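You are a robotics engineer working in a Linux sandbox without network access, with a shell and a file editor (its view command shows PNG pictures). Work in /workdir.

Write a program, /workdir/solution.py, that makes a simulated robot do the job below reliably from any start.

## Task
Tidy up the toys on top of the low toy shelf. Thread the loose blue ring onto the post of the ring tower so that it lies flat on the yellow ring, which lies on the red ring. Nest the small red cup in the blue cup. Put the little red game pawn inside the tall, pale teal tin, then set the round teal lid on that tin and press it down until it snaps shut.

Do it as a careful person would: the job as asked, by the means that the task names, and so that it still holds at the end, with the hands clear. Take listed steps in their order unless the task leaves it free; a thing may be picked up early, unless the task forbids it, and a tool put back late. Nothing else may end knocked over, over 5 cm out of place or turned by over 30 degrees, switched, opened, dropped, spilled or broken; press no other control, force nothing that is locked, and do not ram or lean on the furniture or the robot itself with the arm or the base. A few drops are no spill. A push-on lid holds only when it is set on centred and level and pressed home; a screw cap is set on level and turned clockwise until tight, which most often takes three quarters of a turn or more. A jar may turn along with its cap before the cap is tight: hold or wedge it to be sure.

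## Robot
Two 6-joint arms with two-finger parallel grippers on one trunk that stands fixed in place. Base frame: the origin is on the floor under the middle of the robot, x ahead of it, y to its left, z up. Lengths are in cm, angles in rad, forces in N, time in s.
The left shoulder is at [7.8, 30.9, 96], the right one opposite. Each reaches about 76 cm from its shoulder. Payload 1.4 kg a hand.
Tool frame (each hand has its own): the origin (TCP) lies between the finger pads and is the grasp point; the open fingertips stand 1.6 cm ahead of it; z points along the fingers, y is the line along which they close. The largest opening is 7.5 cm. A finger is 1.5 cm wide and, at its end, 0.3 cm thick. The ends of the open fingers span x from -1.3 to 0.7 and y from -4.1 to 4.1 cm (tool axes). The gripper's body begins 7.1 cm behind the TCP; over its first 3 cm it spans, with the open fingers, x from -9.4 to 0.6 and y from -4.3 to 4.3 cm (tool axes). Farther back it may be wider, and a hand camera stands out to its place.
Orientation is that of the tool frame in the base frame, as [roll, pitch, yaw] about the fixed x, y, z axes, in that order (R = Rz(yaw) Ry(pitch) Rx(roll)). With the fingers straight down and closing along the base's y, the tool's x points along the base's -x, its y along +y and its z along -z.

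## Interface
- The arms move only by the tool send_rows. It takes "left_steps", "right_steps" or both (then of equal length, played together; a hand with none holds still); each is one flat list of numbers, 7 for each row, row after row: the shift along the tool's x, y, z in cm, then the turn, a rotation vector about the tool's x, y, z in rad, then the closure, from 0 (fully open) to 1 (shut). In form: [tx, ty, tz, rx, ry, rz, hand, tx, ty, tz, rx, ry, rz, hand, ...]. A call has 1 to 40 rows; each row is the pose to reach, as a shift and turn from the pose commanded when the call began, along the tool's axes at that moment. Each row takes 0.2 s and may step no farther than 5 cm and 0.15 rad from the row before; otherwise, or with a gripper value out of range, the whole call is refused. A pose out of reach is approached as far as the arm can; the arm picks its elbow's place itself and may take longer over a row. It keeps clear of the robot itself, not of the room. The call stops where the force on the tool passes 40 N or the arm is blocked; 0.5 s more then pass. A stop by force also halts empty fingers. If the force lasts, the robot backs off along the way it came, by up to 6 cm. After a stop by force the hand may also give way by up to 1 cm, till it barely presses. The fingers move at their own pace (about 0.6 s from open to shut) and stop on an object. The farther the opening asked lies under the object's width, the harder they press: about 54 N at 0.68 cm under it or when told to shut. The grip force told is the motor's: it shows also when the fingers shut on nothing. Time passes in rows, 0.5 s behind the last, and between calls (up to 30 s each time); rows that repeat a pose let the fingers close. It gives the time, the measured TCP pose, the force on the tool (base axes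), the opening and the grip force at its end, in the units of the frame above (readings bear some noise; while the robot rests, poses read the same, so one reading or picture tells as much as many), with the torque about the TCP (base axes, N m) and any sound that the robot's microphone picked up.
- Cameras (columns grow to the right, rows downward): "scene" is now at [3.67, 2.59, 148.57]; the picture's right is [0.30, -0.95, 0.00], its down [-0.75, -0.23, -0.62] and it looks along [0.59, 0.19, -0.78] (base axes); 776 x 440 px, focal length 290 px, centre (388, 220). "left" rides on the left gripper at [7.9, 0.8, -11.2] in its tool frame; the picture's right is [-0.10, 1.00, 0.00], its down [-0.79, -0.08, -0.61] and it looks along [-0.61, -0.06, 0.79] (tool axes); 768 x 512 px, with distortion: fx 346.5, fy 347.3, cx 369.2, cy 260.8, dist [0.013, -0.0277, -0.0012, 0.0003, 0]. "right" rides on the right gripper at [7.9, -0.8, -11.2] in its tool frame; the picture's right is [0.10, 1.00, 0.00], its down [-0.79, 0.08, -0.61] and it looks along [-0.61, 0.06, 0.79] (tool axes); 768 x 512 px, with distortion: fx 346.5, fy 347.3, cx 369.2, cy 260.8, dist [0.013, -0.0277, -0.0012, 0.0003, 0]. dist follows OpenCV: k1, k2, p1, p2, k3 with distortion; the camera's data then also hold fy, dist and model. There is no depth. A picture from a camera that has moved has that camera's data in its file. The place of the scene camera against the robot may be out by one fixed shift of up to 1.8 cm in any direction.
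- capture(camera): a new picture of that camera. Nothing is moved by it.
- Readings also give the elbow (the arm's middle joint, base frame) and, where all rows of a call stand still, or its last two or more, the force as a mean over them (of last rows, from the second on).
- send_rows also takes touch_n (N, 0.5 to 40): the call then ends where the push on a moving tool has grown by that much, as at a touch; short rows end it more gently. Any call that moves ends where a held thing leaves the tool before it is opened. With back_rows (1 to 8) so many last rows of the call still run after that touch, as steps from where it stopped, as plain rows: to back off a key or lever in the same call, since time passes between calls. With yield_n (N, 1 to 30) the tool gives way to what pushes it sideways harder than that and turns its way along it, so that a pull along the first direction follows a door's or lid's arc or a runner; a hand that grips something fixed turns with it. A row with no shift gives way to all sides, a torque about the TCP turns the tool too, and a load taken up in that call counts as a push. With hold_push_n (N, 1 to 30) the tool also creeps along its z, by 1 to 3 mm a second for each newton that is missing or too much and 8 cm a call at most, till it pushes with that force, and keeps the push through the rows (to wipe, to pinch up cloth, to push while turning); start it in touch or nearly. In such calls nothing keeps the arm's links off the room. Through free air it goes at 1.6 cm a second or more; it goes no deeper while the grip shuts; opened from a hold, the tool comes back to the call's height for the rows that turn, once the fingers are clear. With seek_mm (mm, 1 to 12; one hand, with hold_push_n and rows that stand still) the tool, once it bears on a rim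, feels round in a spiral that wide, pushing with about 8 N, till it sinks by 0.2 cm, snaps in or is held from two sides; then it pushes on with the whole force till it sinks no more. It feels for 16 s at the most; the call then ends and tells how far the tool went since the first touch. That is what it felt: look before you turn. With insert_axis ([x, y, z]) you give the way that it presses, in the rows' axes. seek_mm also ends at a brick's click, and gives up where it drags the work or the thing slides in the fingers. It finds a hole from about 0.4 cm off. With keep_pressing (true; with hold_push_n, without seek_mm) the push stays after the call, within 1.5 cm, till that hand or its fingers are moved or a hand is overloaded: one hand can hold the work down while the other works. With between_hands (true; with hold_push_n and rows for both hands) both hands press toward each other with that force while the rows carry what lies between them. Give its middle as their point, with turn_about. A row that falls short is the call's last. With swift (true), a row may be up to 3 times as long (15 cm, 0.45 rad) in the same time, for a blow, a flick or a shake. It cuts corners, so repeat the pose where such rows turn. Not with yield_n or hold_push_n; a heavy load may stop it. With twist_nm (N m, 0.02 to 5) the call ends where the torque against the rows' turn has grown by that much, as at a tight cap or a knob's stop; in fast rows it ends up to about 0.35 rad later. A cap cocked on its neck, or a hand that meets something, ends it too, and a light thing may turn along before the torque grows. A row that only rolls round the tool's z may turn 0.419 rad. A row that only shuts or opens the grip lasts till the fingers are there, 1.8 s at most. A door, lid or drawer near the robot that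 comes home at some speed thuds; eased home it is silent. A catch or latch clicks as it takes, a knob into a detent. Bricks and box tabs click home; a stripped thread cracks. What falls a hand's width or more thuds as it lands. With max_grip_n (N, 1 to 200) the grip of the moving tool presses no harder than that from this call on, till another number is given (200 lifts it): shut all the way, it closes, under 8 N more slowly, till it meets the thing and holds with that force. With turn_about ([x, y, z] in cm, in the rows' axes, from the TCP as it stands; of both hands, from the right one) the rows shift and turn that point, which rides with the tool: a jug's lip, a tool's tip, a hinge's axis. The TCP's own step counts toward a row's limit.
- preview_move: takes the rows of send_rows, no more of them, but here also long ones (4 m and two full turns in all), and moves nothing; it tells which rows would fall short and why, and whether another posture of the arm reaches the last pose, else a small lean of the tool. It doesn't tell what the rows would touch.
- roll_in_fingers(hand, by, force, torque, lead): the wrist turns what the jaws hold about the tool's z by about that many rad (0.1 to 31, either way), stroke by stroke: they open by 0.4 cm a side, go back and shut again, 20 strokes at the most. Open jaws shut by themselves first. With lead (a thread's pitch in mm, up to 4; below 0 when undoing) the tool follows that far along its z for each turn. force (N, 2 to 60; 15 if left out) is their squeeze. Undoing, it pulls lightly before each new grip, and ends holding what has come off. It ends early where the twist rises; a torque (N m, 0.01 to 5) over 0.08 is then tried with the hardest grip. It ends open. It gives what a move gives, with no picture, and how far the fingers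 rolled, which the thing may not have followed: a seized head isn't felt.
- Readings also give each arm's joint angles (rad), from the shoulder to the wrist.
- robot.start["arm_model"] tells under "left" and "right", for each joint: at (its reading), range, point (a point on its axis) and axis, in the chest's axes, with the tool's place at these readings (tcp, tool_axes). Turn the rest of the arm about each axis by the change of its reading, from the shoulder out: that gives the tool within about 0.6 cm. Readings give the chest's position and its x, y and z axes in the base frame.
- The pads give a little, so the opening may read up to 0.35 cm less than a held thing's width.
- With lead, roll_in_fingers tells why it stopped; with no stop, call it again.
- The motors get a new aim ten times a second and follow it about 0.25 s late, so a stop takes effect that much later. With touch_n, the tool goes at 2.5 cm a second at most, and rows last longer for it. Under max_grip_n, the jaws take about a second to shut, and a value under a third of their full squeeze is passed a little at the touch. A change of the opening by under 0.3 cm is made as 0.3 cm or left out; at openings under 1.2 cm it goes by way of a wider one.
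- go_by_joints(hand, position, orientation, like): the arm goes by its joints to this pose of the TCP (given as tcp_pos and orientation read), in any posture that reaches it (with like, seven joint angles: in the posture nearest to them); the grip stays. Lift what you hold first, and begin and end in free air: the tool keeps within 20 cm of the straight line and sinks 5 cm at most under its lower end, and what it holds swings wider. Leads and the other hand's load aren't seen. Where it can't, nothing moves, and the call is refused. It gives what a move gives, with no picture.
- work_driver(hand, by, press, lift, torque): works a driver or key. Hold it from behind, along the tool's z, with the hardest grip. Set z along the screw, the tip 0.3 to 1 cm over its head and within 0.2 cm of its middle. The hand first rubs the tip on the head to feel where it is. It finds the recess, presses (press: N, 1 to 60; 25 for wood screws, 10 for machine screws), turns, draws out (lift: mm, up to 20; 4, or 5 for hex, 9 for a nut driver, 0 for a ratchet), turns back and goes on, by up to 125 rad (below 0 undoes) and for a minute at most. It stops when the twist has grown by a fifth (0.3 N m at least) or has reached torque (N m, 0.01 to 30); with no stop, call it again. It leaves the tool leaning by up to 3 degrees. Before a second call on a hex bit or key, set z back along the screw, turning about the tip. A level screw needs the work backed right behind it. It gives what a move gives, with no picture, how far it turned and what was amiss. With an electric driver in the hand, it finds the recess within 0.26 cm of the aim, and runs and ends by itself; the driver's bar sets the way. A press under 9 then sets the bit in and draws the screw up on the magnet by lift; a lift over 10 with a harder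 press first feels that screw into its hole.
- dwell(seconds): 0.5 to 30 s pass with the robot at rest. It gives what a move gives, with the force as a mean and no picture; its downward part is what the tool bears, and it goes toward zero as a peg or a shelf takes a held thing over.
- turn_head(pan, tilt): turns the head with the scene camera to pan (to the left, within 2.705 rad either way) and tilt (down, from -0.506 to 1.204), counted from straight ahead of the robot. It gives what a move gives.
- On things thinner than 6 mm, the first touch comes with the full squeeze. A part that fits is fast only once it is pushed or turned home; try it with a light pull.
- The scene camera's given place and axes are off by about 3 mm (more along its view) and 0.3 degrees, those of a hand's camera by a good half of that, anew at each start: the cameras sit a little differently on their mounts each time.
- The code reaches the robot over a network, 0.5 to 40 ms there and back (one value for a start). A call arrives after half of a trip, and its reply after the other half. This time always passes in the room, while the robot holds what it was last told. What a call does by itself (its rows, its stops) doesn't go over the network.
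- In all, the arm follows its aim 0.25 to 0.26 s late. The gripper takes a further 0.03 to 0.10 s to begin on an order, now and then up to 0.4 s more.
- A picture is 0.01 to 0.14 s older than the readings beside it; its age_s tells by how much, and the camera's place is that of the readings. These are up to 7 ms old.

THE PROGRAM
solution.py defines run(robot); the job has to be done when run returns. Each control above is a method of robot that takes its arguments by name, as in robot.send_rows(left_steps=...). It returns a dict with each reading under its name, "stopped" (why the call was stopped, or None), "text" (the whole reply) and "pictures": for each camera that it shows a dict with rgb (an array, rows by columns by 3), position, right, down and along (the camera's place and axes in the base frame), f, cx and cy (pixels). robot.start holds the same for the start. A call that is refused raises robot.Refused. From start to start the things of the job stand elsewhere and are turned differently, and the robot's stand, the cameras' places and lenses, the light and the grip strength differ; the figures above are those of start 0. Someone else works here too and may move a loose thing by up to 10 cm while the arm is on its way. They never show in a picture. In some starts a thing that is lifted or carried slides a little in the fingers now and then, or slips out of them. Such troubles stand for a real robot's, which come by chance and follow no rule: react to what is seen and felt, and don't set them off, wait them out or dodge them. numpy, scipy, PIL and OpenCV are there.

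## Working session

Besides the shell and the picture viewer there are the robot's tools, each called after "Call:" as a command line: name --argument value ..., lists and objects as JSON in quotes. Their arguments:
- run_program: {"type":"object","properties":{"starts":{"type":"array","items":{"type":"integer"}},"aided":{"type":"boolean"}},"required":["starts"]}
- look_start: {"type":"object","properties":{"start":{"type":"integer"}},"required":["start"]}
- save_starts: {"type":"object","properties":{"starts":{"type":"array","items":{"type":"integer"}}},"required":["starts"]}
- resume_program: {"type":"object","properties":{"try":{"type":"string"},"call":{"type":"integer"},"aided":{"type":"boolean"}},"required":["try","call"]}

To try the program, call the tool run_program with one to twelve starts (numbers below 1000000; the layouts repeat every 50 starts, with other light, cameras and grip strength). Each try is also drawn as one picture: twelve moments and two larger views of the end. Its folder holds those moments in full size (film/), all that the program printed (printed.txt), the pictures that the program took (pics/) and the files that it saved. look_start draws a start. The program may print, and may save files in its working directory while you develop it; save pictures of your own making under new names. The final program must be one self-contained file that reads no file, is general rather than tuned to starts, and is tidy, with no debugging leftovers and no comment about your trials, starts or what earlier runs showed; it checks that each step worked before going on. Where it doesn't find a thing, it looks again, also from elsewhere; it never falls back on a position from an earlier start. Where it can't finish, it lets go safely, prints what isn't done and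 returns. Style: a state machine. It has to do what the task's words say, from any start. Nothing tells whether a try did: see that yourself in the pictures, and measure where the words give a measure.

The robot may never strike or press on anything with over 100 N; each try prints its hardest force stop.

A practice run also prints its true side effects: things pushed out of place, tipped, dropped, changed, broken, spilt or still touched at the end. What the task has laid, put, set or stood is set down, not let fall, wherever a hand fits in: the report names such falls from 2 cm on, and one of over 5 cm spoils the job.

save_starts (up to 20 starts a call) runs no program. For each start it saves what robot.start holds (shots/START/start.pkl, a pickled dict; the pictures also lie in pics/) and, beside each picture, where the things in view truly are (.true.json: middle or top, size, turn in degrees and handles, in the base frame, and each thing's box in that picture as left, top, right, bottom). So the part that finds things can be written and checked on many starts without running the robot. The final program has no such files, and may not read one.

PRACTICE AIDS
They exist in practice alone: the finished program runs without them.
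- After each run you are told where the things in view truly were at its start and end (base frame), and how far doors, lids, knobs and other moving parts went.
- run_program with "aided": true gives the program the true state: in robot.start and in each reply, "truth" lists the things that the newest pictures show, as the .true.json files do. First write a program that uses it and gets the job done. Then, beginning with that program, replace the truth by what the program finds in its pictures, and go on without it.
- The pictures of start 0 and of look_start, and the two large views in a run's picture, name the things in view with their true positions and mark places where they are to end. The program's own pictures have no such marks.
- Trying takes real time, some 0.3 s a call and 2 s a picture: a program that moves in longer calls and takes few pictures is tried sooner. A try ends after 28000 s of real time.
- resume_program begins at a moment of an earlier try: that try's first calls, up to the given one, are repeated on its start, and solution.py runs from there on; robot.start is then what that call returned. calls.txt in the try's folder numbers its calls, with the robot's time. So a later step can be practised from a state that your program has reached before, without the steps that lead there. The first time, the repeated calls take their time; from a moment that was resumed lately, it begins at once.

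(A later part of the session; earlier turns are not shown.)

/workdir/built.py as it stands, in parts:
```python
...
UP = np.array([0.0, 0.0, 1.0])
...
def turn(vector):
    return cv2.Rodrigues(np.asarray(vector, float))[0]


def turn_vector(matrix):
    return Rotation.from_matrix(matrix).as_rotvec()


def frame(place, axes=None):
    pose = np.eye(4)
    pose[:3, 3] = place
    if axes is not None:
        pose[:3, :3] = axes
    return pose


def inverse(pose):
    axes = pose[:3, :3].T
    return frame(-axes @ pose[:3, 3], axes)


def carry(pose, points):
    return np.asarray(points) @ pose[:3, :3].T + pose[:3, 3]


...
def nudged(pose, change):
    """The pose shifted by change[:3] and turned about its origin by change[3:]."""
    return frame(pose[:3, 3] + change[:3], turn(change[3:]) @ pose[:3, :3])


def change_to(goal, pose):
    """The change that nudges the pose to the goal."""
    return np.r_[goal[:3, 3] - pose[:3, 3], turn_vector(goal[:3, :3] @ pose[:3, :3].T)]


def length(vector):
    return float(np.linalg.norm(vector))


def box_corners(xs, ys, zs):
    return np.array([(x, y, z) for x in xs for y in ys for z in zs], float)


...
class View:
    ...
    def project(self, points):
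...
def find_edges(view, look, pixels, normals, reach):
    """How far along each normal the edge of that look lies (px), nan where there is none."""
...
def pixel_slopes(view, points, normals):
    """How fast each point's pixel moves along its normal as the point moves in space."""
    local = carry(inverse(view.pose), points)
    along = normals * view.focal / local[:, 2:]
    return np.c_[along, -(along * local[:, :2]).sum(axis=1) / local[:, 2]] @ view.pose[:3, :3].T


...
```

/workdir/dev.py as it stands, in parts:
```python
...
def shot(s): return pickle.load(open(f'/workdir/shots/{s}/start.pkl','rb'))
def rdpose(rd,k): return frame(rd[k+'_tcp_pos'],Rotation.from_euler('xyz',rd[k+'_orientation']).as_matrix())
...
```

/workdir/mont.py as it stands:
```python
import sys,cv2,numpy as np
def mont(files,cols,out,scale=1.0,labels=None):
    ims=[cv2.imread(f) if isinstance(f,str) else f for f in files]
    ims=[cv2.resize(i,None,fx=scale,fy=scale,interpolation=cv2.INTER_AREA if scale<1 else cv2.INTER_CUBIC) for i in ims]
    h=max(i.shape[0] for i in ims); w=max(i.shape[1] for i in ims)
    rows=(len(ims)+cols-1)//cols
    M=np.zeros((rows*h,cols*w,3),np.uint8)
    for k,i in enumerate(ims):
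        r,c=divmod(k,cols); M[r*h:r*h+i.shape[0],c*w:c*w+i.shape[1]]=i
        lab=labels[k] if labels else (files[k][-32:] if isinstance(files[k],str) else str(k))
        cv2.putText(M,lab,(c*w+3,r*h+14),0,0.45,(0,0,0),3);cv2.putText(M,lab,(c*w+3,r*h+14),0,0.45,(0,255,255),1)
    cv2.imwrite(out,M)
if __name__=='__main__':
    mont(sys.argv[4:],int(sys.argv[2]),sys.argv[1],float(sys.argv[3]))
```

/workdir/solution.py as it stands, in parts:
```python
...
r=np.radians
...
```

```bash
cd /workdir && cat >> cal4.py <<'E'
zi=np.arange(0.6,-2.5,-0.3); xi=np.interp(-zi,[-1.0,0.1,2.2,4.3],[-1.1,-2.0,-4.0,-6.8]); R=[]
for i,(v,tool,k) in enumerate(data):
  for sg in (1,-1):
    P=carry(tool,np.c_[xi,np.full(len(zi),sg*3.75),zi]+sh[i]); px=v.project(P)
    t=np.gradient(px,axis=0); n=np.c_[t[:,1],-t[:,0]]*-sg; n/=np.linalg.norm(n,axis=1)[:,None]
    off=find_edges(v,'dark',px,n,7); g=pixel_slopes(v,P,n)@tool[:3,:3]; R.append(off/(g[:,1]*sg))
print(np.c_[xi,zi,3.75+np.nanmedian(R,0),np.nanmedian(np.abs(R-np.nanmedian(R,0)),0),np.isfinite(R).mean(0)])
E
python3 cal4.py 2>&1 | tail -11
cat > src/d_hand_shape.py <<'E'

# ----------------------------------------------------------------------------- the robot's shape

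FULL_OPENING = 7.5
# Cuts through a finger in the tool frame: z, least x, greatest x, thickness.
FINGER_CUTS = [(1.6, -0.4, 0.6, 0.3), (1.0, -1.2, 0.6, 0.4), (-1.05, -3.0, 0.6, 0.85),
               (-4.3, -6.8, 0.6, 2.3), (-5.3, -9.3, 0.6, 2.8), (-7.1, -9.4, 0.6, 2.8)]
# Edges of an open finger that its camera sees, as lines through points in the tool frame.
FINGER_EDGES = [[(0.6, 4.1, 1.2), (0.6, 4.49, -0.95), (0.6, 6.0, -4.65)],
                [(-4.0, 3.75, -2.2), (-2.0, 3.75, -0.1), (-1.4, 3.75, 0.6)]]


def gripper_pieces(opening):
    """Convex pieces, by their corners in the tool frame, that make up fingers and slides."""
    pieces = [box_corners((-9.4, 0.6), (-4.4, 4.4), (-5.8, -8.6))]
    for side in (-1, 1):
        cuts = [box_corners((low, high), side * (opening / 2 + np.array([0, thick])), [z])
                for z, low, high, thick in FINGER_CUTS]
        pieces += [np.vstack(pair) for pair in zip(cuts, cuts[1:])]
    return pieces


class Arm:
    """Kinematics. The joints are swing, shoulder, elbow, wrist pitch, wrist side and roll."""
    SHOULDER_OUT, UPPER, FORE, FORE_BEND, WRIST, HAND, TCP_ASIDE = 2.0, 26.4, 25.22, 0.2402, 7.4, 16.63, 4.4
    LOW = np.array([-2.0, -1.53, 0.36, -1.53, -1.53, -2.05])
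    HIGH = np.array([2.0, 2.05, 3.05, 1.53, 1.53, 2.05])

    def __init__(self, start, side):
        points = np.array(start["arm_model"][side]["point"]) + start["chest position"]
        self.base = np.r_[points[0, :2], points[1, 2]]

    def chain(self, joints):
        """The tool's pose, the joints' places and their axes."""
        swing, shoulder, elbow, pitch, side, roll = joints
        out = np.array([np.cos(swing), np.sin(swing), 0])
        aside = np.array([-out[1], out[0], 0])

        def leaning(angle):
            return np.sin(angle) * out + np.cos(angle) * UP

        link, under = leaning(shoulder + elbow + pitch), leaning(shoulder + elbow + pitch + np.pi / 2)
        places = np.cumsum([self.base, self.SHOULDER_OUT * out, self.UPPER * leaning(shoulder),
                            self.FORE * leaning(shoulder + elbow - self.FORE_BEND),
                            self.WRIST * link, np.zeros(3)], axis=0)
        z = np.cos(side) * link + np.sin(side) * aside
        across = np.cos(side) * aside - np.sin(side) * link
        x = np.cos(roll) * under + np.sin(roll) * across
        y = np.cos(roll) * across - np.sin(roll) * under
        pose = frame(places[5] + self.HAND * z + self.TCP_ASIDE * x, np.column_stack([x, y, z]))
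        return pose, places, np.array([UP, aside, aside, aside, -under, z])

    def pose(self, joints):
        return self.chain(joints)[0]

    def joints(self, pose):
        """The joints for a pose; for one beyond reach, those with the elbow straight."""
        x, _, z, place = pose[:3].T
        wrist = place - self.HAND * z - self.TCP_ASIDE * x - self.base
        swing = np.arctan2(wrist[1], wrist[0])
        out = np.array([np.cos(swing), np.sin(swing), 0])
        aside = np.array([-out[1], out[0], 0])
        side, lean = np.arcsin(z @ aside), np.arctan2(z @ out, z[2]) % (2 * np.pi)
        link, under = np.sin(lean) * out + np.cos(lean) * UP, np.cos(lean) * out - np.sin(lean) * UP
        roll = np.arctan2(x @ (np.cos(side) * aside - np.sin(side) * link), x @ under)
        far = wrist @ out - self.SHOULDER_OUT - self.WRIST * np.sin(lean)
        high = wrist[2] - self.WRIST * np.cos(lean)
        cosine = (far ** 2 + high ** 2 - self.UPPER ** 2 - self.FORE ** 2) / (2 * self.UPPER * self.FORE)
        bend = np.arccos(np.clip(cosine, -1, 1))
        shoulder = np.arctan2(far, high) - np.arctan2(self.FORE * np.sin(bend),
                                                      self.UPPER + self.FORE * np.cos(bend))
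        elbow = bend + self.FORE_BEND
        return np.array([swing, shoulder, elbow, lean - shoulder - elbow, side, roll])

    def leeway(self, joints):
        """How far the joints are from their limits."""
        return float(np.minimum(joints - self.LOW, self.HIGH - joints).min())

    def jacobian(self, joints):
        pose, places, axes = self.chain(joints)
        return np.vstack([np.cross(axes, pose[:3, 3] - places).T, axes.T])


def tool_axes(tilt, heading):
    """Fingers down, then leaning by tilt toward the heading; they close along a level line."""
    return turn(heading * UP) @ turn([0, -tilt, 0]) @ np.diag([-1.0, 1.0, -1.0])

E
cat > exp_ctl.py <<'E'

import pickle
FRICTION=np.array([0.004,0.012,0.011,0.009,0.005,0.005])
class H:
    def __init__(s,robot,side,log):
        s.rb,s.side,s.log=robot,side,log; s.arm=Arm(robot.start,side); s.rd=robot.start
        s.aim=s.read(); s.lag={1:FRICTION.copy(),-1:-FRICTION}; s.way=np.ones(6); s.cl=0.
    def read(s): return frame(s.rd[s.side+'_tcp_pos'],Rotation.from_euler('xyz',s.rd[s.side+'_orientation']).as_matrix())
    def q(s): return s.arm.joints(s.read())
    def raw(s,poses,**kw):
        rows=[]
        for p in poses:
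            d=inverse(s.aim)@p; rows+=[*d[:3,3],*turn_vector(d[:3,:3]),s.cl]
        s.rd=s.rb.send_rows(**{s.side+'_steps':[float(x) for x in rows]},**kw); s.aim=poses[-1]
        if s.rd['stopped']: print('STOP',s.rd['stopped'])
    def follow(s,qs):
        poses=[]; prev=s.q(); aimq=s.arm.joints(s.aim); asked=np.zeros(6,bool)
        for q in qs:
            mv=np.abs(q-prev)>0.001; asked|=mv
            s.way=np.where(mv,np.sign(q-prev),s.way); prev=np.where(mv,q,prev)
            aimq=np.where(asked,q+np.where(s.way>0,s.lag[1],s.lag[-1]),aimq); poses.append(s.arm.pose(aimq))
        poses.append(poses[-1])
        for i in range(0,len(poses),40): s.raw(poses[i:i+40])
        l=np.clip(aimq-s.q(),-2.5*FRICTION,2.5*FRICTION)
        for w in (1,-1): s.lag[w]=np.where(asked&(s.way==w),l,s.lag[w])
    def goq(s,q):
        q0=s.q(); n=int(np.abs(q-q0).max()/0.02)+1
        f=[s.arm.pose(q0+(q-q0)*t) for t in np.linspace(0,1,n+1)]
        c=[change_to(b,a) for a,b in zip(f,f[1:])]
        n=int(n*max(max(length(x[:3])/2.8,length(x[3:])/0.09) for x in c))+1
        s.follow([q0+(q-q0)*t for t in np.linspace(0,1,n+1)[1:]])
    def line(s,goal,step=1.0):
        p0=s.read(); c=change_to(goal,p0); n=int(max(length(c[:3])/step,length(c[3:])/0.07))+1
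        s.follow([s.arm.joints(nudged(p0,c*t)) for t in np.linspace(0,1,n+1)[1:]])
    def snap(s,cam=None,tag=''):
        rep=s.rb.capture(camera=cam or s.side)
        s.log.append(dict(tag=tag,cam=cam or s.side,pic=rep['pictures'][cam or s.side],truth=rep.get('truth'),rd={k:v for k,v in s.rd.items() if k not in('pictures','text','arm_model')},way=s.way.copy()))
def park(h): h.goq(np.array([0.6 if h.side=='left' else -0.6,-0.35,1.85,1.4,0,0]))
E
cat > e4.py <<'E'
def run(robot):
    log=[]; hs={k:H(robot,k,log) for k in ('left','right')}
    for h in hs.values(): park(h)
    robot.turn_head(pan=0.0,tilt=1.0); h.snap('scene')
    T={(t['name'],t['size'][0]):np.array(t['centre']) for t in log[0]['truth'] if 'centre' in t}
    tin=T['tea caddy',10.0]; tow=T['tower ring',7.8]; r=np.radians
    for k,h in hs.items():
        specs=[(tin,-24,8,93,15,0),(tin,-14,0,92,30,0),(tin,-10,-8,91,35,35),(tin,-10,6,91,40,-30),(tin,-6,0,90,48,0),(tin,-4,0,89.5,56,0)] if k=='right' else [(tow,-24,0,93,10,0),(tow,-14,-3,92,25,0),(tow,-14,-12,91,30,-30),(tow,-10,-6,91,35,25),(tin,-8,8,90,48,0),(tin,-4,3,89.5,57,0)]
        for c,dx,dy,z,th,dpsi in specs:
            p=np.array([c[0]+dx,c[1]+dy,z]); d=p-h.arm.base
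            pose=frame(p,tool_axes(r(th),np.arctan2(d[1],d[0])+r(dpsi))); q=h.arm.joints(pose)
            if h.arm.leeway(q)<0.03: continue
            h.goq(q); errs=[]
            for i in range(4):
                errs.append(np.round(change_to(pose,h.read())[:3],2).tolist())
                if i<3: h.follow([q])
            print(k,th,errs)
            h.snap()
        park(h)
    pickle.dump(log,open('log.pkl','wb'))
E
python3 -c "
from dev import *
d=shot(3)
for k in ('left','right'):
    a=Arm(d,k); t=rdpose(d,k); q=a.joints(t); print(q,d[k+'_joint angles'],change_to(a.pose(q),t),a.chain(q)[1][2],d[k+'_elbow'], a.pose([.6,-.35,1.85,1.4,0,0])[:3,3])
    J=a.jacobian(q); print(np.abs(J-np.array([change_to(a.pose(q+e*1e-5),a.pose(q))/1e-5 for e in np.eye(6)]).T).max())
"; cat built.py exp_ctl.py e4.py > solution.py
```

```text
[[-1.43  0.6   3.79  0.03  0.76]
 [-1.67  0.3   3.78  0.03  0.78]
 [-1.92  0.    3.79  0.03  0.76]
 [-2.19 -0.3   3.81  0.03  0.76]
 [-2.48 -0.6   3.83  0.02  0.7 ]
 [-2.76 -0.9   3.86  0.01  0.65]
 [-3.05 -1.2   3.88  0.02  0.69]
 [-3.33 -1.5   3.9   0.02  0.72]
 [-3.62 -1.8   3.92  0.03  0.76]
 [-3.9  -2.1   3.93  0.03  0.84]
 [-4.27 -2.4   3.96  0.03  0.86]]
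[-0.49  0.19  1.46  1.49 -0.01 -0.49] [0.49, 0.19, 0.0, 1.457, 1.489, 1.564, 0.489] [ 0. -0.  0. -0. -0. -0.] [ 12.19  26.69 121.93] [12.2, 26.71, 121.9] [ 21.2   40.41 104.14]
0.00012014553151384888
[0.68 0.12 1.54 1.48 0.01 0.68] [0.681, 0.115, 0.0, 1.548, 1.475, 1.564, 0.679] [ 0.  0. -0.  0. -0. -0.] [  9.94 -26.8  122.23] [9.88, -26.8, 122.2] [ 21.2  -19.59 104.14]
0.00012010309575760658
```

Call:
run_program --starts '[0,1,3,5,10,12,13,14,22,29,35,38]' --aided true

```text
start 0: the program ran to its end; ended at 78 s after 61 calls; force stops 0; side effects: none; picture: runs/007_start0/film.png
truly, at the start (base frame, cm): tower ring middle [52.3, 12.2, 70.9], turned -80.0 degrees; tower ring middle [62.8, 17.0, 74.3], turned 180.0 degrees; stacking cup middle [69.2, -1.3, 72.0], turned 103.0 degrees; stacking cup top [54.8, -8.8, 70.5], turned -52.0 degrees; game pawn middle [55.1, -30.3, 72.1], turned -174.0 degrees; tea caddy middle [68.8, -12.5, 76.4], turned 83.0 degrees; leafy plant middle [55.3, 49.8, 85.2], turned 180.0 degrees; stacking cup middle [54.8, -8.8, 72.1], turned -52.0 degrees
truly, at the end (base frame, cm): tower ring middle [52.3, 12.2, 70.9], turned -80.0 degrees; tower ring middle [62.8, 17.0, 74.3], turned 180.0 degrees; stacking cup middle [69.2, -1.3, 72.0], turned 103.0 degrees; stacking cup top [54.8, -8.8, 70.5], turned -52.0 degrees; game pawn middle [55.1, -30.3, 72.1], turned -174.0 degrees; tea caddy middle [68.8, -12.5, 76.4], turned 83.0 degrees
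left 10 [[-0.26, -0.02, 0.21], [0.08, 0.06, 0.25], [0.17, -0.13, 0.2], [0.03, 0.02, -0.1]]
left 25 [[0.06, 0.0, -0.18], [-0.09, 0.04, -0.07], [-0.09, 0.07, -0.12], [0.01, 0.02, 0.05]]
left 30 [[0.15, -0.16, -0.29], [-0.1, 0.0, -0.08], [0.02, 0.02, 0.31], [-0.08, 0.03, -0.01]]
left 35 [[-0.11, 0.03, -0.09], [-0.02, 0.0, -0.03], [-0.03, -0.02, 0.01], [0.01, -0.07, 0.02]]
left 48 [[-0.16, 0.01, -0.19], [-0.2, 0.14, -0.35], [-0.14, 0.04, -0.02], [0.22, -0.16, 0.32]]
right 15 [[0.17, -0.24, -0.04], [-0.08, -0.07, 0.03], [0.08, 0.09, 0.47], [0.09, 0.05, 0.19]]
right 30 [[0.07, 0.33, -0.1], [0.01, 0.06, 0.1], [-0.06, -0.09, -0.14], [-0.11, -0.05, -0.18]]
right 35 [[0.2, -0.02, 0.08], [-0.03, -0.05, -0.03], [-0.13, -0.05, -0.02], [-0.06, -0.01, -0.05]]
right 40 [[-0.11, -0.19, -0.03], [-0.1, -0.01, -0.04], [0.1, 0.08, 0.13], [0.11, 0.08, 0.08]]
right 48 [[0.0, -0.06, 0.0], [0.0, -0.08, 0.0], [-0.04, -0.02, -0.03], [-0.06, 0.14, 0.03]]
right 56 [[-0.07, 0.02, -0.29], [-0.06, 0.0, -0.07], [-0.02, -0.01, 0.11], [0.2, -0.01, 0.4]]

start 1: the program ran to its end; ended at 83 s after 66 calls; force stops 0; side effects: none; picture: runs/007_start1/film.png
truly, at the start (base frame, cm): tower ring middle [41.6, 8.7, 70.9], turned 64.0 degrees; tower ring middle [56.7, 17.0, 74.3], turned 180.0 degrees; stacking cup middle [62.2, 1.4, 72.0], turned 92.0 degrees; stacking cup top [41.7, -5.9, 70.5], turned -99.0 degrees; game pawn middle [45.1, -13.4, 72.1], turned 121.0 degrees; tea caddy middle [63.7, -9.6, 76.4], turned -76.0 degrees; stacking cup middle [41.7, -5.9, 72.1], turned -99.0 degrees; leafy plant middle [50.3, 49.8, 85.2], turned 180.0 degrees; tea caddy lid middle [59.7, -27.0, 71.7], turned 180.0 degrees
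truly, at the end (base frame, cm): tower ring middle [41.6, 8.7, 70.9], turned 64.0 degrees; tower ring middle [56.7, 17.0, 74.3], turned 180.0 degrees; stacking cup middle [62.2, 1.4, 72.0], turned 92.0 degrees; stacking cup top [41.7, -5.9, 70.5], turned -99.0 degrees; game pawn middle [45.1, -13.4, 72.1], turned 121.0 degrees; tea caddy middle [63.7, -9.6, 76.4], turned -76.0 degrees; leafy plant middle [49.6, 50.3, 85.2], turned 167.0 degrees
left 10 [[-0.05, 0.02, -0.03], [-0.07, -0.03, -0.04], [0.02, -0.04, 0.04], [-0.15, 0.04, -0.01]]
left 25 [[-0.11, 0.08, -0.15], [-0.13, 0.01, 0.03], [0.41, -0.25, 0.42], [0.1, 0.01, 0.09]]
left 30 [[-0.15, -0.12, -0.1], [-0.06, -0.01, 0.03], [-0.04, 0.01, 0.09], [0.03, 0.07, 0.08]]
left 35 [[0.05, 0.06, -0.08], [0.0, 0.03, 0.03], [0.03, 0.18, 0.02], [0.19, -0.15, 0.18]]
left 48 [[-0.28, -0.22, -0.21], [-0.13, 0.13, -0.13], [0.11, -0.26, 0.35], [0.22, -0.09, 0.32]]
left 57 [[0.04, 0.19, -0.2], [0.0, 0.04, -0.01], [0.06, 0.1, -0.02], [0.16, -0.01, 0.39]]
right 15 [[0.07, -0.33, -0.05], [0.02, -0.15, -0.01], [0.21, 0.16, 0.23], [-0.09, -0.08, -0.16]]
right 30 [[-0.13, -0.01, 0.05], [0.06, 0.07, 0.1], [0.25, 0.11, 0.32], [-0.24, -0.02, -0.12]]
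right 35 [[0.22, 0.04, 0.11], [-0.09, 0.01, 0.03], [-0.01, 0.03, -0.01], [0.14, 0.04, -0.15]]
right 40 [[-0.11, -0.03, 0.04], [-0.17, -0.04, -0.11], [-0.07, -0.1, 0.08], [0.1, 0.2, 0.18]]
right 48 [[-0.29, -0.21, -0.25], [0.04, 0.03, 0.05], [0.17, 0.29, 0.26], [0.06, -0.09, -0.01]]
right 56 [[-0.06, 0.07, -0.34], [0.03, 0.09, -0.05], [0.07, -0.09, 0.21], [-0.11, 0.17, -0.01]]

start 3: the program ran to its end; ended at 83 s after 66 calls; force stops 0; side effects: none; picture: runs/007_start3/film.png
truly, at the start (base frame, cm): tower ring middle [45.7, 18.8, 70.9], turned -92.0 degrees; tower ring middle [55.8, 22.0, 74.3], turned -180.0 degrees; stacking cup middle [63.8, 6.1, 72.0], turned 57.0 degrees; stacking cup top [49.5, -9.9, 70.5], turned -129.0 degrees; game pawn middle [40.8, -9.5, 72.1], turned 77.0 degrees; tea caddy middle [61.3, -5.1, 76.4], turned -87.0 degrees; stacking cup middle [49.5, -9.9, 72.1], turned -129.0 degrees; tower ring middle [55.8, 22.0, 72.5], turned -180.0 degrees; ring tower middle [55.8, 22.0, 76.0], turned -180.0 degrees
truly, at the end (base frame, cm): tower ring middle [45.7, 18.8, 70.9], turned -92.0 degrees; tower ring middle [55.8, 22.0, 74.3], turned -180.0 degrees; stacking cup middle [63.8, 6.1, 72.0], turned 57.0 degrees; stacking cup top [49.5, -9.9, 70.5], turned -129.0 degrees; game pawn middle [40.8, -9.5, 72.1], turned 77.0 degrees; tea caddy middle [61.3, -5.1, 76.4], turned -87.0 degrees; leafy plant middle [50.3, 54.8, 85.2], turned 180.0 degrees
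left 10 [[-0.03, 0.05, 0.25], [0.1, 0.11, 0.12], [-0.04, 0.17, 0.04], [0.19, -0.19, -0.03]]
left 25 [[0.12, -0.03, -0.16], [-0.16, 0.02, -0.04], [-0.19, 0.05, -0.07], [0.03, 0.03, 0.09]]
left 30 [[0.04, -0.12, -0.07], [0.14, 0.01, 0.04], [0.06, -0.04, 0.13], [-0.09, 0.07, 0.0]]
left 35 [[0.14, 0.05, 0.09], [-0.11, -0.08, 0.01], [0.2, 0.04, 0.1], [0.0, -0.02, 0.03]]
left 48 [[-0.37, -0.03, -0.1], [-0.03, 0.14, 0.05], [0.07, 0.09, -0.05], [-0.15, -0.14, -0.05]]
left 57 [[0.2, -0.08, 0.37], [-0.13, 0.12, -0.3], [0.11, -0.04, 0.31], [0.18, -0.12, 0.34]]
right 15 [[0.35, -0.09, 0.06], [0.07, -0.24, -0.02], [-0.07, -0.16, 0.01], [0.19, 0.12, 0.2]]
right 30 [[-0.11, 0.34, 0.21], [-0.16, 0.14, -0.13], [-0.12, 0.0, -0.18], [-0.01, -0.04, -0.14]]
right 35 [[0.18, -0.11, 0.14], [0.13, -0.07, 0.08], [0.03, -0.04, -0.07], [-0.14, -0.13, -0.09]]
right 40 [[-0.07, -0.09, -0.03], [0.23, 0.27, 0.57], [0.17, 0.09, 0.34], [-0.11, 0.01, -0.29]]
right 48 [[-0.15, 0.05, -0.16], [-0.02, 0.09, 0.07], [0.08, 0.0, -0.02], [-0.4, -0.37, -0.79]]
right 56 [[-0.03, -0.16, 0.06], [0.28, 0.09, 0.59], [0.12, 0.21, 0.2], [-0.04, -0.11, -0.19]]

start 5: the program ran to its end; ended at 82 s after 66 calls; force stops 0; side effects: none; picture: runs/007_start5/film.png
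truly, at the start (base frame, cm): tower ring middle [57.5, 9.1, 70.9], turned 16.0 degrees; tower ring middle [61.7, 22.0, 74.3], turned 180.0 degrees; stacking cup middle [67.5, 4.4, 72.0], turned 69.0 degrees; stacking cup top [45.4, 5.5, 70.5], turned -92.0 degrees; game pawn middle [47.1, -16.5, 72.1], turned 76.0 degrees; tea caddy middle [62.7, -7.8, 76.4], turned -140.0 degrees; leafy plant middle [55.3, 54.8, 85.2], turned 180.0 degrees; stacking cup middle [45.4, 5.5, 72.1], turned -92.0 degrees
truly, at the end (base frame, cm): tower ring middle [57.5, 9.1, 70.9], turned 16.0 degrees; tower ring middle [61.7, 22.0, 74.3], turned 180.0 degrees; stacking cup middle [67.5, 4.4, 72.0], turned 69.0 degrees; stacking cup top [45.4, 5.5, 70.5], turned -92.0 degrees; game pawn middle [47.1, -16.5, 72.1], turned 76.0 degrees; tea caddy middle [62.7, -7.8, 76.4], turned -140.0 degrees
left 10 [[-0.22, 0.18, 0.05], [0.11, -0.05, 0.11], [0.08, -0.07, 0.07], [0.01, 0.01, 0.0]]
left 25 [[-0.19, 0.16, -0.09], [-0.25, 0.1, -0.1], [0.27, -0.04, 0.08], [0.18, -0.1, 0.04]]
left 30 [[0.0, -0.23, 0.04], [0.12, 0.16, 0.01], [-0.17, 0.02, -0.04], [-0.04, -0.03, -0.01]]
left 35 [[0.02, 0.2, -0.01], [-0.02, -0.03, 0.0], [-0.11, 0.0, 0.01], [0.2, 0.08, 0.03]]
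left 48 [[-0.14, -0.21, 0.01], [0.04, -0.03, 0.03], [0.05, -0.02, -0.05], [0.09, -0.03, 0.11]]
left 57 [[0.25, -0.31, 0.12], [-0.12, 0.03, -0.1], [-0.04, 0.08, -0.11], [-0.03, 0.07, -0.06]]
right 15 [[0.07, -0.39, -0.07], [0.02, -0.09, -0.03], [0.05, 0.02, 0.2], [0.1, 0.07, 0.19]]
right 30 [[-0.02, 0.18, -0.02], [0.02, -0.02, 0.19], [-0.04, -0.09, 0.01], [-0.06, -0.05, 0.0]]
right 35 [[-0.23, -0.03, -0.58], [0.17, 0.05, 0.23], [-0.07, 0.02, -0.21], [-0.04, 0.14, 0.1]]
right 40 [[0.06, 0.13, 0.32], [0.03, 0.0, 0.06], [0.04, 0.0, 0.03], [-0.01, 0.02, -0.08]]
right 48 [[-0.11, -0.06, -0.09], [-0.04, -0.05, -0.05], [0.21, 0.17, 0.17], [-0.44, -0.24, -0.61]]
right 56 [[0.2, -0.13, 0.05], [0.07, 0.11, 0.2], [0.03, -0.12, -0.02], [0.02, 0.07, 0.0]]

start 10: the program ran to its end; ended at 86 s after 66 calls; force stops 0; side effects: none; picture: runs/007_start10/film.png
truly, at the start (base frame, cm): tower ring middle [47.1, 3.4, 70.9], turned 168.0 degrees; tower ring middle [62.8, 22.0, 74.3], turned 180.0 degrees; stacking cup middle [69.9, 1.8, 72.0], turned 65.0 degrees; stacking cup top [59.8, 5.7, 70.5], turned 91.0 degrees; game pawn middle [49.8, -4.5, 72.1], turned -30.0 degrees; tea caddy middle [68.8, -8.0, 76.4], turned 180.0 degrees; stacking cup middle [59.8, 5.7, 72.1], turned 91.0 degrees; tower ring middle [62.8, 22.0, 72.5], turned 180.0 degrees; ring tower middle [62.8, 22.0, 76.0], turned 180.0 degrees
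truly, at the end (base frame, cm): tower ring middle [47.1, 3.4, 70.9], turned 168.0 degrees; tower ring middle [62.8, 22.0, 74.3], turned 180.0 degrees; stacking cup middle [69.9, 1.8, 72.0], turned 65.0 degrees; stacking cup top [59.8, 5.7, 70.5], turned 91.0 degrees; game pawn middle [49.8, -4.5, 72.1], turned -30.0 degrees; tea caddy middle [68.8, -8.0, 76.4], turned 180.0 degrees
left 10 [[-0.19, 0.22, -0.07], [-0.01, -0.11, -0.1], [-0.1, -0.07, -0.09], [-0.07, -0.06, -0.07]]
left 25 [[-0.02, -0.06, 0.02], [-0.02, 0.01, -0.01], [0.06, -0.01, 0.08], [0.08, 0.04, 0.08]]
left 30 [[-0.18, 0.0, -0.1], [0.14, 0.07, 0.08], [0.16, -0.11, 0.21], [0.07, -0.04, 0.2]]
left 35 [[0.26, 0.16, 0.5], [-0.08, 0.06, 0.01], [-0.08, 0.0, 0.03], [-0.11, 0.08, -0.21]]
left 48 [[-0.05, -0.06, -0.35], [0.02, 0.03, -0.07], [0.05, 0.0, 0.18], [-0.04, -0.25, 0.17]]
left 57 [[0.06, 0.03, 0.19], [0.05, 0.05, 0.16], [-0.19, 0.14, -0.25], [0.23, -0.16, 0.81]]
right 15 [[-0.03, -0.27, 0.02], [0.06, 0.02, 0.74], [0.25, 0.17, 0.24], [0.11, 0.12, 0.0]]
right 30 [[-0.16, -0.05, -0.39], [-0.05, -0.03, -0.07], [0.11, -0.06, 0.3], [0.27, -0.01, 0.35]]
right 35 [[0.14, 0.02, -0.16], [-0.27, -0.21, -0.34], [-0.19, 0.1, -0.02], [0.08, 0.1, 0.25]]
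right 40 [[-0.15, -0.31, -0.6], [0.09, 0.13, 0.2], [0.12, 0.15, 0.19], [0.15, -0.17, 0.16]]
right 48 [[-0.18, -0.01, -0.51], [-0.02, -0.14, 0.02], [-0.02, -0.01, 0.22], [-0.06, 0.0, -0.01]]
right 56 [[0.06, -0.15, -0.44], [0.04, -0.15, 0.0], [0.04, 0.04, 0.12], [-0.12, 0.0, -0.26]]

start 12: the program ran to its end; ended at 79 s after 61 calls; force stops 0; side effects: none; picture: runs/007_start12/film.png
truly, at the start (base frame, cm): tower ring middle [43.4, 16.6, 70.9], turned 16.0 degrees; tower ring middle [56.2, 27.0, 74.3], turned -180.0 degrees; stacking cup middle [65.3, 13.9, 72.0], turned 162.0 degrees; stacking cup top [44.9, 5.3, 70.5], turned 130.0 degrees; game pawn middle [44.4, -11.3, 72.1], turned -132.0 degrees; tea caddy middle [63.4, 1.5, 76.4], turned 99.0 degrees; leafy plant middle [50.3, 59.8, 85.2], turned 180.0 degrees; stacking cup middle [44.9, 5.3, 72.1], turned 130.0 degrees
truly, at the end (base frame, cm): tower ring middle [43.4, 16.6, 70.9], turned 16.0 degrees; tower ring middle [56.2, 27.0, 74.3], turned -180.0 degrees; stacking cup middle [65.3, 13.9, 72.0], turned 162.0 degrees; stacking cup top [44.9, 5.3, 70.5], turned 130.0 degrees; game pawn middle [44.4, -11.3, 72.1], turned -132.0 degrees; tea caddy middle [55.2, 2.0, 76.4], turned 101.0 degrees; leafy plant middle [50.3, 59.8, 85.2], turned 180.0 degrees
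left 10 [[-0.06, -0.27, 0.01], [0.04, 0.04, 0.23], [-0.09, -0.08, -0.19], [-0.09, 0.06, -0.11]]
left 25 [[-0.02, -0.27, -0.17], [-0.01, 0.2, 0.06], [0.08, -0.03, 0.19], [0.06, 0.04, 0.07]]
left 30 [[0.06, 0.04, -0.34], [-0.07, 0.08, -0.01], [-0.01, 0.03, -0.15], [-0.14, 0.1, 0.03]]
left 35 [[0.39, 0.06, 0.45], [-0.01, 0.13, 0.09], [-0.07, -0.05, -0.1], [-0.04, 0.13, -0.1]]
left 48 [[0.13, -0.21, -0.22], [0.0, -0.08, 0.0], [-0.31, -0.01, -0.23], [-0.11, -0.02, -0.08]]
left 57 [[0.04, 0.06, -0.22], [-0.38, -0.04, -0.37], [0.04, 0.02, 0.4], [0.13, -0.09, 0.34]]
right 30 [[-0.08, -0.26, -0.2], [0.21, 0.42, 0.37], [-0.07, 0.01, -0.1], [-0.08, -0.01, -0.24]]
right 35 [[0.03, 0.21, 0.0], [0.09, 0.15, 0.24], [-0.03, -0.07, 0.06], [-0.2, -0.04, -0.28]]
right 40 [[0.03, -0.04, 0.02], [0.03, 0.08, 0.24], [0.08, 0.15, 0.34], [0.1, 0.05, 0.08]]
right 48 [[-0.27, -0.19, -0.07], [0.06, -0.02, 0.08], [-0.18, -0.01, -0.01], [0.17, -0.04, 0.06]]
right 56 [[0.04, -0.03, -0.07], [-0.05, 0.09, -0.06], [0.08, -0.1, 0.04], [-0.06, 0.09, -0.12]]

start 13: the program ran to its end; ended at 79 s after 66 calls; force stops 0; side effects: none; picture: runs/007_start13/film.png
truly, at the start (base frame, cm): tower ring middle [45.0, 2.1, 70.9], turned 15.0 degrees; tower ring middle [48.0, 14.0, 74.3], turned 180.0 degrees; stacking cup middle [57.3, 0.2, 72.0], turned -112.0 degrees; stacking cup top [39.5, -8.3, 70.5], turned 8.0 degrees; game pawn middle [38.7, -32.6, 72.1], turned 31.0 degrees; tea caddy middle [55.4, -13.2, 76.4], turned 38.0 degrees; stacking cup middle [39.5, -8.3, 72.1], turned 8.0 degrees; leafy plant middle [45.3, 49.8, 85.2], turned 180.0 degrees; tower ring middle [48.0, 14.0, 72.5], turned 180.0 degrees; ring tower middle [48.0, 14.0, 76.0], turned 180.0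 degrees; tea caddy lid middle [51.0, -30.0, 71.7], turned 180.0 degrees
truly, at the end (base frame, cm): tower ring middle [45.0, 2.1, 70.9], turned 15.0 degrees; tower ring middle [48.0, 14.0, 74.3], turned 180.0 degrees; stacking cup middle [57.3, 0.2, 72.0], turned -112.0 degrees; stacking cup top [39.5, -8.3, 70.5], turned 8.0 degrees; game pawn middle [38.7, -32.6, 72.1], turned 31.0 degrees; tea caddy middle [55.4, -13.2, 76.4], turned 38.0 degrees; leafy plant middle [44.4, 50.5, 85.2], turned 164.0 degrees
left 10 [[0.04, 0.02, -0.02], [0.04, 0.04, 0.12], [0.13, -0.09, 0.0], [0.05, -0.03, 0.02]]
left 25 [[-0.18, -0.01, -0.11], [-0.13, 0.06, -0.13], [0.09, -0.11, 0.13], [0.14, -0.04, 0.14]]
left 30 [[-0.16, -0.11, -0.17], [-0.26, 0.23, -0.07], [0.08, -0.09, 0.12], [0.15, -0.21, 0.11]]
left 35 [[0.03, 0.02, -0.01], [0.1, 0.12, 0.03], [-0.04, -0.01, -0.01], [0.07, 0.02, 0.07]]
left 48 [[0.01, -0.14, -0.09], [-0.2, 0.09, -0.24], [-0.07, 0.15, -0.02], [-0.08, -0.11, 0.0]]
left 57 [[0.18, 0.1, 0.1], [-0.15, 0.02, -0.13], [-0.08, 0.01, -0.01], [0.15, -0.12, 0.25]]
right 15 [[0.24, -0.27, 0.19], [0.14, -0.12, 0.1], [-0.04, -0.02, -0.07], [-0.07, 0.13, 0.11]]
right 30 [[0.1, 0.12, 0.03], [-0.01, 0.04, 0.01], [0.03, 0.02, -0.08], [-0.04, -0.14, -0.04]]
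right 35 [[-0.08, -0.01, -0.14], [-0.09, -0.02, 0.03], [-0.1, 0.03, 0.02], [0.03, 0.04, -0.03]]
right 40 [[-0.26, -0.07, -0.22], [-0.21, -0.02, -0.21], [0.04, -0.08, -0.01], [0.06, 0.04, 0.08]]
right 48 [[0.19, 0.09, 0.25], [0.09, -0.03, 0.03], [0.07, -0.02, 0.05], [0.02, -0.02, -0.04]]
right 56 [[-0.03, -0.09, -0.19], [-0.02, 0.16, -0.07], [-0.02, -0.03, -0.07], [-0.06, -0.08, 0.05]]

start 14: the program ran to its end; ended at 79 s after 61 calls; force stops 0; side effects: none; picture: runs/007_start14/film.png
truly, at the start (base frame, cm): tower ring middle [47.9, -4.1, 70.9], turned -62.0 degrees; tower ring middle [63.1, 17.0, 74.3], turned 180.0 degrees; stacking cup middle [70.4, -0.9, 72.0], turned 4.0 degrees; stacking cup top [53.1, -17.4, 70.5], turned -58.0 degrees; game pawn middle [54.8, -27.4, 72.1], turned -48.0 degrees; tea caddy middle [68.6, -14.3, 76.4], turned -12.0 degrees; stacking cup middle [53.1, -17.4, 72.1], turned -58.0 degrees
truly, at the end (base frame, cm): tower ring middle [47.9, -4.1, 70.9], turned -62.0 degrees; tower ring middle [63.1, 17.0, 74.3], turned 180.0 degrees; stacking cup middle [70.4, -0.9, 72.0], turned 4.0 degrees; stacking cup top [53.1, -17.4, 70.5], turned -58.0 degrees; game pawn middle [54.8, -27.4, 72.1], turned -48.0 degrees; tea caddy middle [68.6, -14.3, 76.4], turned -12.0 degrees
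left 10 [[-0.19, -0.11, 0.03], [0.36, -0.05, 0.28], [0.02, -0.04, 0.21], [-0.03, 0.01, 0.06]]
left 25 [[0.22, 0.19, -0.25], [-0.17, 0.04, -0.14], [0.07, -0.12, 0.34], [0.02, 0.06, 0.18]]
left 30 [[-0.1, 0.03, -0.18], [0.06, 0.01, -0.03], [-0.14, 0.08, 0.09], [0.05, -0.03, 0.11]]
left 35 [[0.17, -0.11, -0.16], [-0.03, 0.13, -0.03], [-0.04, -0.07, 0.08], [0.03, -0.11, 0.12]]
left 48 [[-0.22, -0.07, -0.43], [-0.25, 0.09, -0.02], [0.08, -0.11, 0.18], [-0.01, -0.07, -0.34]]
right 15 [[-0.11, -0.36, -0.23], [0.01, 0.24, 0.09], [-0.04, 0.02, 0.01], [0.49, 0.33, 0.48]]
right 30 [[-0.34, 0.05, -1.0], [0.05, 0.08, 0.13], [0.06, 0.09, 0.09], [0.02, -0.03, 0.15]]
right 35 [[-0.05, -0.12, -0.02], [-0.01, -0.03, 0.13], [0.01, 0.0, -0.19], [-0.13, 0.15, -0.01]]
right 40 [[-0.02, -0.12, 0.2], [-0.13, 0.06, 0.14], [-0.15, -0.03, 0.02], [0.11, -0.02, 0.16]]
right 48 [[0.11, 0.06, -0.12], [0.07, 0.01, 0.02], [0.12, 0.08, 0.07], [0.11, 0.05, 0.05]]
right 56 [[-0.03, 0.05, 0.19], [0.07, -0.04, 0.17], [-0.05, 0.05, 0.07], [-0.26, 0.03, -0.56]]

start 22: the program ran to its end; ended at 84 s after 66 calls; force stops 0; side effects: none; picture: runs/007_start22/film.png
truly, at the start (base frame, cm): tower ring middle [37.9, 11.9, 70.9], turned 70.0 degrees; tower ring middle [48.0, 24.8, 74.3], turned -180.0 degrees; stacking cup middle [49.1, 11.0, 72.0], turned 129.0 degrees; stacking cup top [44.8, -6.7, 70.5], turned -138.0 degrees; game pawn middle [34.3, 2.0, 72.1], turned -120.0 degrees; tea caddy middle [56.4, -3.8, 76.4], turned 98.0 degrees; stacking cup middle [44.8, -6.7, 72.1], turned -138.0 degrees; tower ring middle [48.0, 24.8, 72.5], turned -180.0 degrees; ring tower middle [48.0, 24.8, 76.0], turned -180.0 degrees; tea caddy lid middle [51.0, -19.2, 71.7],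 turned -180.0 degrees
truly, at the end (base frame, cm): tower ring middle [37.9, 11.9, 70.9], turned 70.0 degrees; tower ring middle [48.0, 24.8, 74.3], turned -180.0 degrees; stacking cup middle [49.1, 11.0, 72.0], turned 129.0 degrees; stacking cup top [44.8, -6.7, 70.5], turned -138.0 degrees; game pawn middle [34.3, 2.0, 72.1], turned -120.0 degrees; tea caddy middle [56.4, -3.8, 76.4], turned 98.0 degrees; leafy plant middle [45.3, 59.8, 85.2], turned 180.0 degrees; tower ring middle [48.0, 24.8, 72.5], turned -180.0 degrees
left 10 [[0.05, 0.04, 0.09], [0.04, 0.06, 0.09], [0.01, -0.29, -0.03], [-0.19, -0.09, -0.03]]
left 25 [[0.21, 0.39, -0.2], [-0.13, 0.37, -0.12], [0.02, 0.01, 0.05], [-0.01, -0.07, 0.05]]
left 30 [[-0.03, -0.32, 0.03], [0.15, 0.04, 0.03], [0.02, -0.18, 0.06], [-0.24, 0.18, 0.07]]
left 35 [[-0.02, 0.01, 0.11], [0.02, -0.03, 0.08], [-0.1, 0.08, -0.19], [-0.08, -0.01, 0.04]]
left 48 [[0.3, -0.24, 0.09], [-0.12, 0.05, -0.05], [0.12, -0.12, 0.26], [0.07, -0.19, 0.13]]
left 57 [[-0.14, -0.15, -0.09], [0.09, 0.18, -0.08], [-0.17, -0.02, -0.02], [-0.08, 0.09, -0.03]]
right 15 [[0.14, -0.39, 0.1], [0.05, 0.04, 0.5], [0.12, 0.28, 0.44], [-0.12, -0.2, -0.13]]
right 30 [[-0.19, 0.05, -0.53], [0.03, -0.04, -0.35], [0.01, 0.07, 0.22], [0.0, 0.09, 0.18]]
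right 35 [[-0.48, 0.1, -0.38], [-0.06, 0.0, -0.09], [0.09, 0.06, 0.17], [0.12, 0.06, 0.14]]
right 40 [[-0.03, 0.35, 0.19], [-0.18, -0.07, -0.06], [0.12, 0.01, 0.12], [-0.03, 0.22, 0.11]]
right 48 [[0.15, -0.22, 0.03], [0.11, 0.01, 0.08], [-0.21, -0.1, -0.33], [0.05, -0.14, -0.04]]
right 56 [[-0.04, -0.06, -0.02], [0.01, -0.02, 0.03], [-0.01, -0.01, -0.07], [0.13, 0.08, 0.16]]

start 29: the program ran to its end; ended at 85 s after 66 calls; force stops 0; side effects: none; picture: runs/007_start29/film.png
truly, at the start (base frame, cm): tower ring middle [47.2, 9.9, 70.9], turned -76.0 degrees; tower ring middle [60.9, 22.0, 74.3], turned 180.0 degrees; stacking cup middle [68.4, 1.9, 72.0], turned -152.0 degrees; stacking cup top [45.8, -4.5, 70.5], turned 13.0 degrees; game pawn middle [55.8, -25.4, 72.1], turned 90.0 degrees; tea caddy middle [66.9, -8.0, 76.4], turned 180.0 degrees; stacking cup middle [45.8, -4.5, 72.1], turned 13.0 degrees; tower ring middle [60.9, 22.0, 72.5], turned 180.0 degrees; ring tower middle [60.9, 22.0, 76.0], turned 180.0 degrees
truly, at the end (base frame, cm): tower ring middle [47.2, 9.9, 70.9], turned -76.0 degrees; tower ring middle [60.9, 22.0, 74.3], turned 180.0 degrees; stacking cup middle [68.4, 1.9, 72.0], turned -152.0 degrees; stacking cup top [45.8, -4.5, 70.5], turned 13.0 degrees; game pawn middle [55.8, -25.4, 72.1], turned 90.0 degrees; tea caddy middle [66.9, -8.0, 76.4], turned 180.0 degrees
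left 10 [[-0.18, 0.3, -0.03], [0.08, 0.27, 0.04], [0.14, -0.01, 0.14], [-0.02, -0.02, 0.08]]
left 25 [[0.0, -0.14, 0.18], [-0.22, -0.05, 0.0], [-0.17, -0.04, -0.38], [0.37, -0.05, 0.16]]
left 30 [[0.34, -0.09, 0.2], [-0.16, 0.03, 0.05], [-0.27, 0.01, -0.02], [0.03, 0.02, 0.05]]
left 35 [[-0.04, -0.03, -0.03], [0.03, 0.01, 0.0], [-0.01, -0.04, -0.04], [-0.03, 0.06, -0.02]]
left 48 [[0.06, 0.14, -0.11], [-0.16, 0.27, -0.34], [0.05, -0.01, 0.12], [-0.01, -0.06, 0.16]]
left 57 [[0.23, -0.44, 0.2], [-0.17, -0.06, -0.05], [0.36, -0.13, 0.79], [-0.19, -0.08, -0.18]]
right 15 [[-0.5, -0.11, -0.24], [0.2, 0.06, 0.28], [0.15, 0.59, 0.75], [-0.03, 0.02, 0.02]]
right 30 [[0.48, 0.54, 0.78], [-0.69, -0.26, -0.9], [-0.01, -0.35, 0.2], [0.23, -0.09, 0.29]]
right 35 [[-0.15, -0.07, -0.26], [-0.08, -0.08, -0.22], [0.16, 0.0, 0.3], [0.28, -0.04, 0.3]]
right 40 [[-0.18, -0.13, -0.47], [-0.08, 0.05, 0.08], [0.23, 0.01, 0.33], [-0.04, -0.1, -0.11]]
right 48 [[-0.32, 0.16, -0.14], [0.01, 0.03, -0.05], [0.17, 0.1, 0.07], [0.06, 0.08, 0.18]]
right 56 [[0.14, 0.03, 0.5], [0.28, 0.02, 0.31], [0.08, -0.03, 0.25], [-0.24, -0.12, -0.51]]

start 35: the program ran to its end; ended at 86 s after 66 calls; force stops 0; side effects: none; picture: runs/007_start35/film.png
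truly, at the start (base frame, cm): tower ring middle [50.6, -4.3, 70.9], turned 50.0 degrees; tower ring middle [58.0, 14.6, 74.3], turned 180.0 degrees; stacking cup middle [68.6, 2.5, 72.0], turned 78.0 degrees; stacking cup top [57.6, -14.3, 70.5], turned 61.0 degrees; game pawn middle [49.7, -31.2, 72.1], turned -104.0 degrees; tea caddy middle [68.2, -8.8, 76.4], turned 88.0 degrees; stacking cup middle [57.6, -14.3, 72.1], turned 61.0 degrees; tower ring middle [58.0, 14.6, 72.5], turned 180.0 degrees; ring tower middle [58.0, 14.6, 76.0], turned 180.0 degrees
truly, at the end (base frame, cm): tower ring middle [50.6, -4.3, 70.9], turned 50.0 degrees; tower ring middle [58.0, 14.6, 74.3], turned 180.0 degrees; stacking cup middle [68.6, 2.5, 72.0], turned 78.0 degrees; stacking cup top [57.6, -14.3, 70.5], turned 61.0 degrees; game pawn middle [49.7, -31.2, 72.1], turned -104.0 degrees; tea caddy middle [68.2, -8.8, 76.4], turned 88.0 degrees
left 10 [[-0.08, 0.18, 0.12], [0.24, -0.04, 0.21], [0.05, -0.03, -0.09], [-0.03, 0.05, -0.1]]
left 25 [[0.25, 0.04, -0.17], [0.01, -0.07, 0.06], [-0.21, 0.11, -0.1], [0.15, -0.04, -0.11]]
left 30 [[-0.31, 0.04, 0.04], [-0.19, 0.2, -0.26], [0.04, -0.18, 0.17], [0.09, -0.01, 0.03]]
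left 35 [[0.23, 0.08, 0.12], [0.1, -0.08, 0.01], [-0.2, -0.01, -0.21], [-0.16, 0.08, -0.13]]
left 48 [[0.15, -0.29, -0.04], [0.15, 0.03, 0.23], [-0.19, 0.06, 0.0], [0.07, -0.08, 0.37]]
left 57 [[-0.21, -0.11, 0.19], [-0.11, -0.0, 0.25], [0.3, -0.15, 0.24], [0.12, -0.13, 0.15]]
right 15 [[-0.06, -0.32, -0.04], [-0.29, 0.18, 0.01], [-0.08, 0.06, 0.1], [0.23, 0.14, 0.35]]
right 30 [[-0.02, 0.18, -0.06], [-0.33, -0.23, -0.25], [0.15, 0.02, 0.15], [0.1, 0.03, 0.09]]
right 35 [[0.08, 0.1, 0.04], [-0.22, -0.06, -0.02], [0.02, 0.04, -0.03], [0.03, 0.0, -0.04]]
right 40 [[0.07, -0.22, -0.01], [0.04, -0.2, -0.15], [0.06, 0.03, 0.0], [0.1, 0.02, 0.08]]
right 48 [[0.2, 0.15, 0.29], [-0.08, -0.12, -0.25], [-0.01, 0.06, 0.03], [0.04, 0.08, 0.06]]
right 56 [[0.17, 0.04, 0.17], [0.1, 0.02, 0.17], [-0.25, -0.01, -0.2], [0.02, -0.06, 0.03]]

start 38: the program ran to its end; ended at 83 s after 66 calls; force stops 0; side effects: none; picture: runs/007_start38/film.png
truly, at the start (base frame, cm): tower ring middle [41.4, 9.2, 70.9], turned -146.0 degrees; tower ring middle [53.0, 19.3, 74.3], turned 180.0 degrees; stacking cup middle [53.8, 6.0, 72.0], turned 159.0 degrees; stacking cup top [45.2, -4.8, 70.5], turned 157.0 degrees; game pawn middle [43.9, -17.0, 72.1], turned 127.0 degrees; tea caddy middle [57.6, -8.9, 76.4], turned 95.0 degrees; stacking cup middle [45.2, -4.8, 72.1], turned 157.0 degrees; tower ring middle [53.0, 19.3, 72.5], turned 180.0 degrees; ring tower middle [53.0, 19.3, 76.0], turned 180.0 degrees; tea caddy lid middle [56.0, -24.7, 71.7], turned 180.0 degrees
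truly, at the end (base frame, cm): tower ring middle [41.4, 9.2, 70.9], turned -146.0 degrees; tower ring middle [53.0, 19.3, 74.3], turned 180.0 degrees; stacking cup middle [53.8, 6.0, 72.0], turned 159.0 degrees; stacking cup top [45.2, -4.8, 70.5], turned 157.0 degrees; game pawn middle [43.9, -17.0, 72.1], turned 127.0 degrees; tea caddy middle [57.6, -8.9, 76.4], turned 95.0 degrees; leafy plant middle [50.3, 54.8, 85.2], turned 180.0 degrees
left 10 [[-0.03, 0.12, 0.13], [0.19, 0.04, 0.08], [0.15, -0.03, -0.04], [-0.03, -0.06, 0.03]]
left 25 [[-0.05, -0.08, 0.08], [-0.07, -0.02, 0.05], [0.11, -0.11, 0.25], [0.0, 0.15, 0.07]]
left 30 [[0.1, -0.12, -0.1], [-0.14, -0.02, -0.12], [-0.11, 0.13, -0.31], [0.08, -0.15, -0.01]]
left 35 [[0.02, -0.01, -0.25], [0.04, 0.05, -0.04], [0.04, 0.0, 0.22], [-0.08, -0.02, -0.01]]
left 48 [[0.05, -0.02, -0.08], [-0.28, 0.01, -0.21], [-0.05, -0.01, -0.04], [0.02, 0.13, -0.05]]
left 57 [[0.06, -0.03, 0.19], [-0.26, 0.13, -0.24], [-0.12, 0.08, -0.07], [0.02, -0.02, 0.18]]
right 15 [[0.17, -0.09, 0.07], [-0.32, -0.01, -0.06], [0.13, 0.3, 0.26], [0.28, 0.16, 0.12]]
right 30 [[-0.26, -0.02, -0.01], [-0.04, 0.07, -0.06], [0.01, -0.06, -0.06], [-0.01, -0.02, -0.06]]
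right 35 [[-0.01, 0.1, 0.27], [-0.17, -0.06, -0.23], [-0.07, -0.1, -0.16], [0.16, -0.01, 0.1]]
right 40 [[0.02, -0.04, 0.16], [0.01, -0.04, 0.06], [-0.09, -0.2, -0.01], [0.01, 0.12, 0.07]]
right 48 [[0.12, -0.07, 0.0], [-0.01, -0.03, -0.04], [-0.06, 0.06, -0.03], [0.01, 0.09, 0.01]]
right 56 [[0.13, 0.02, -0.18], [0.07, 0.05, 0.14], [-0.05, -0.02, -0.03], [0.09, 0.07, 0.01]]
```

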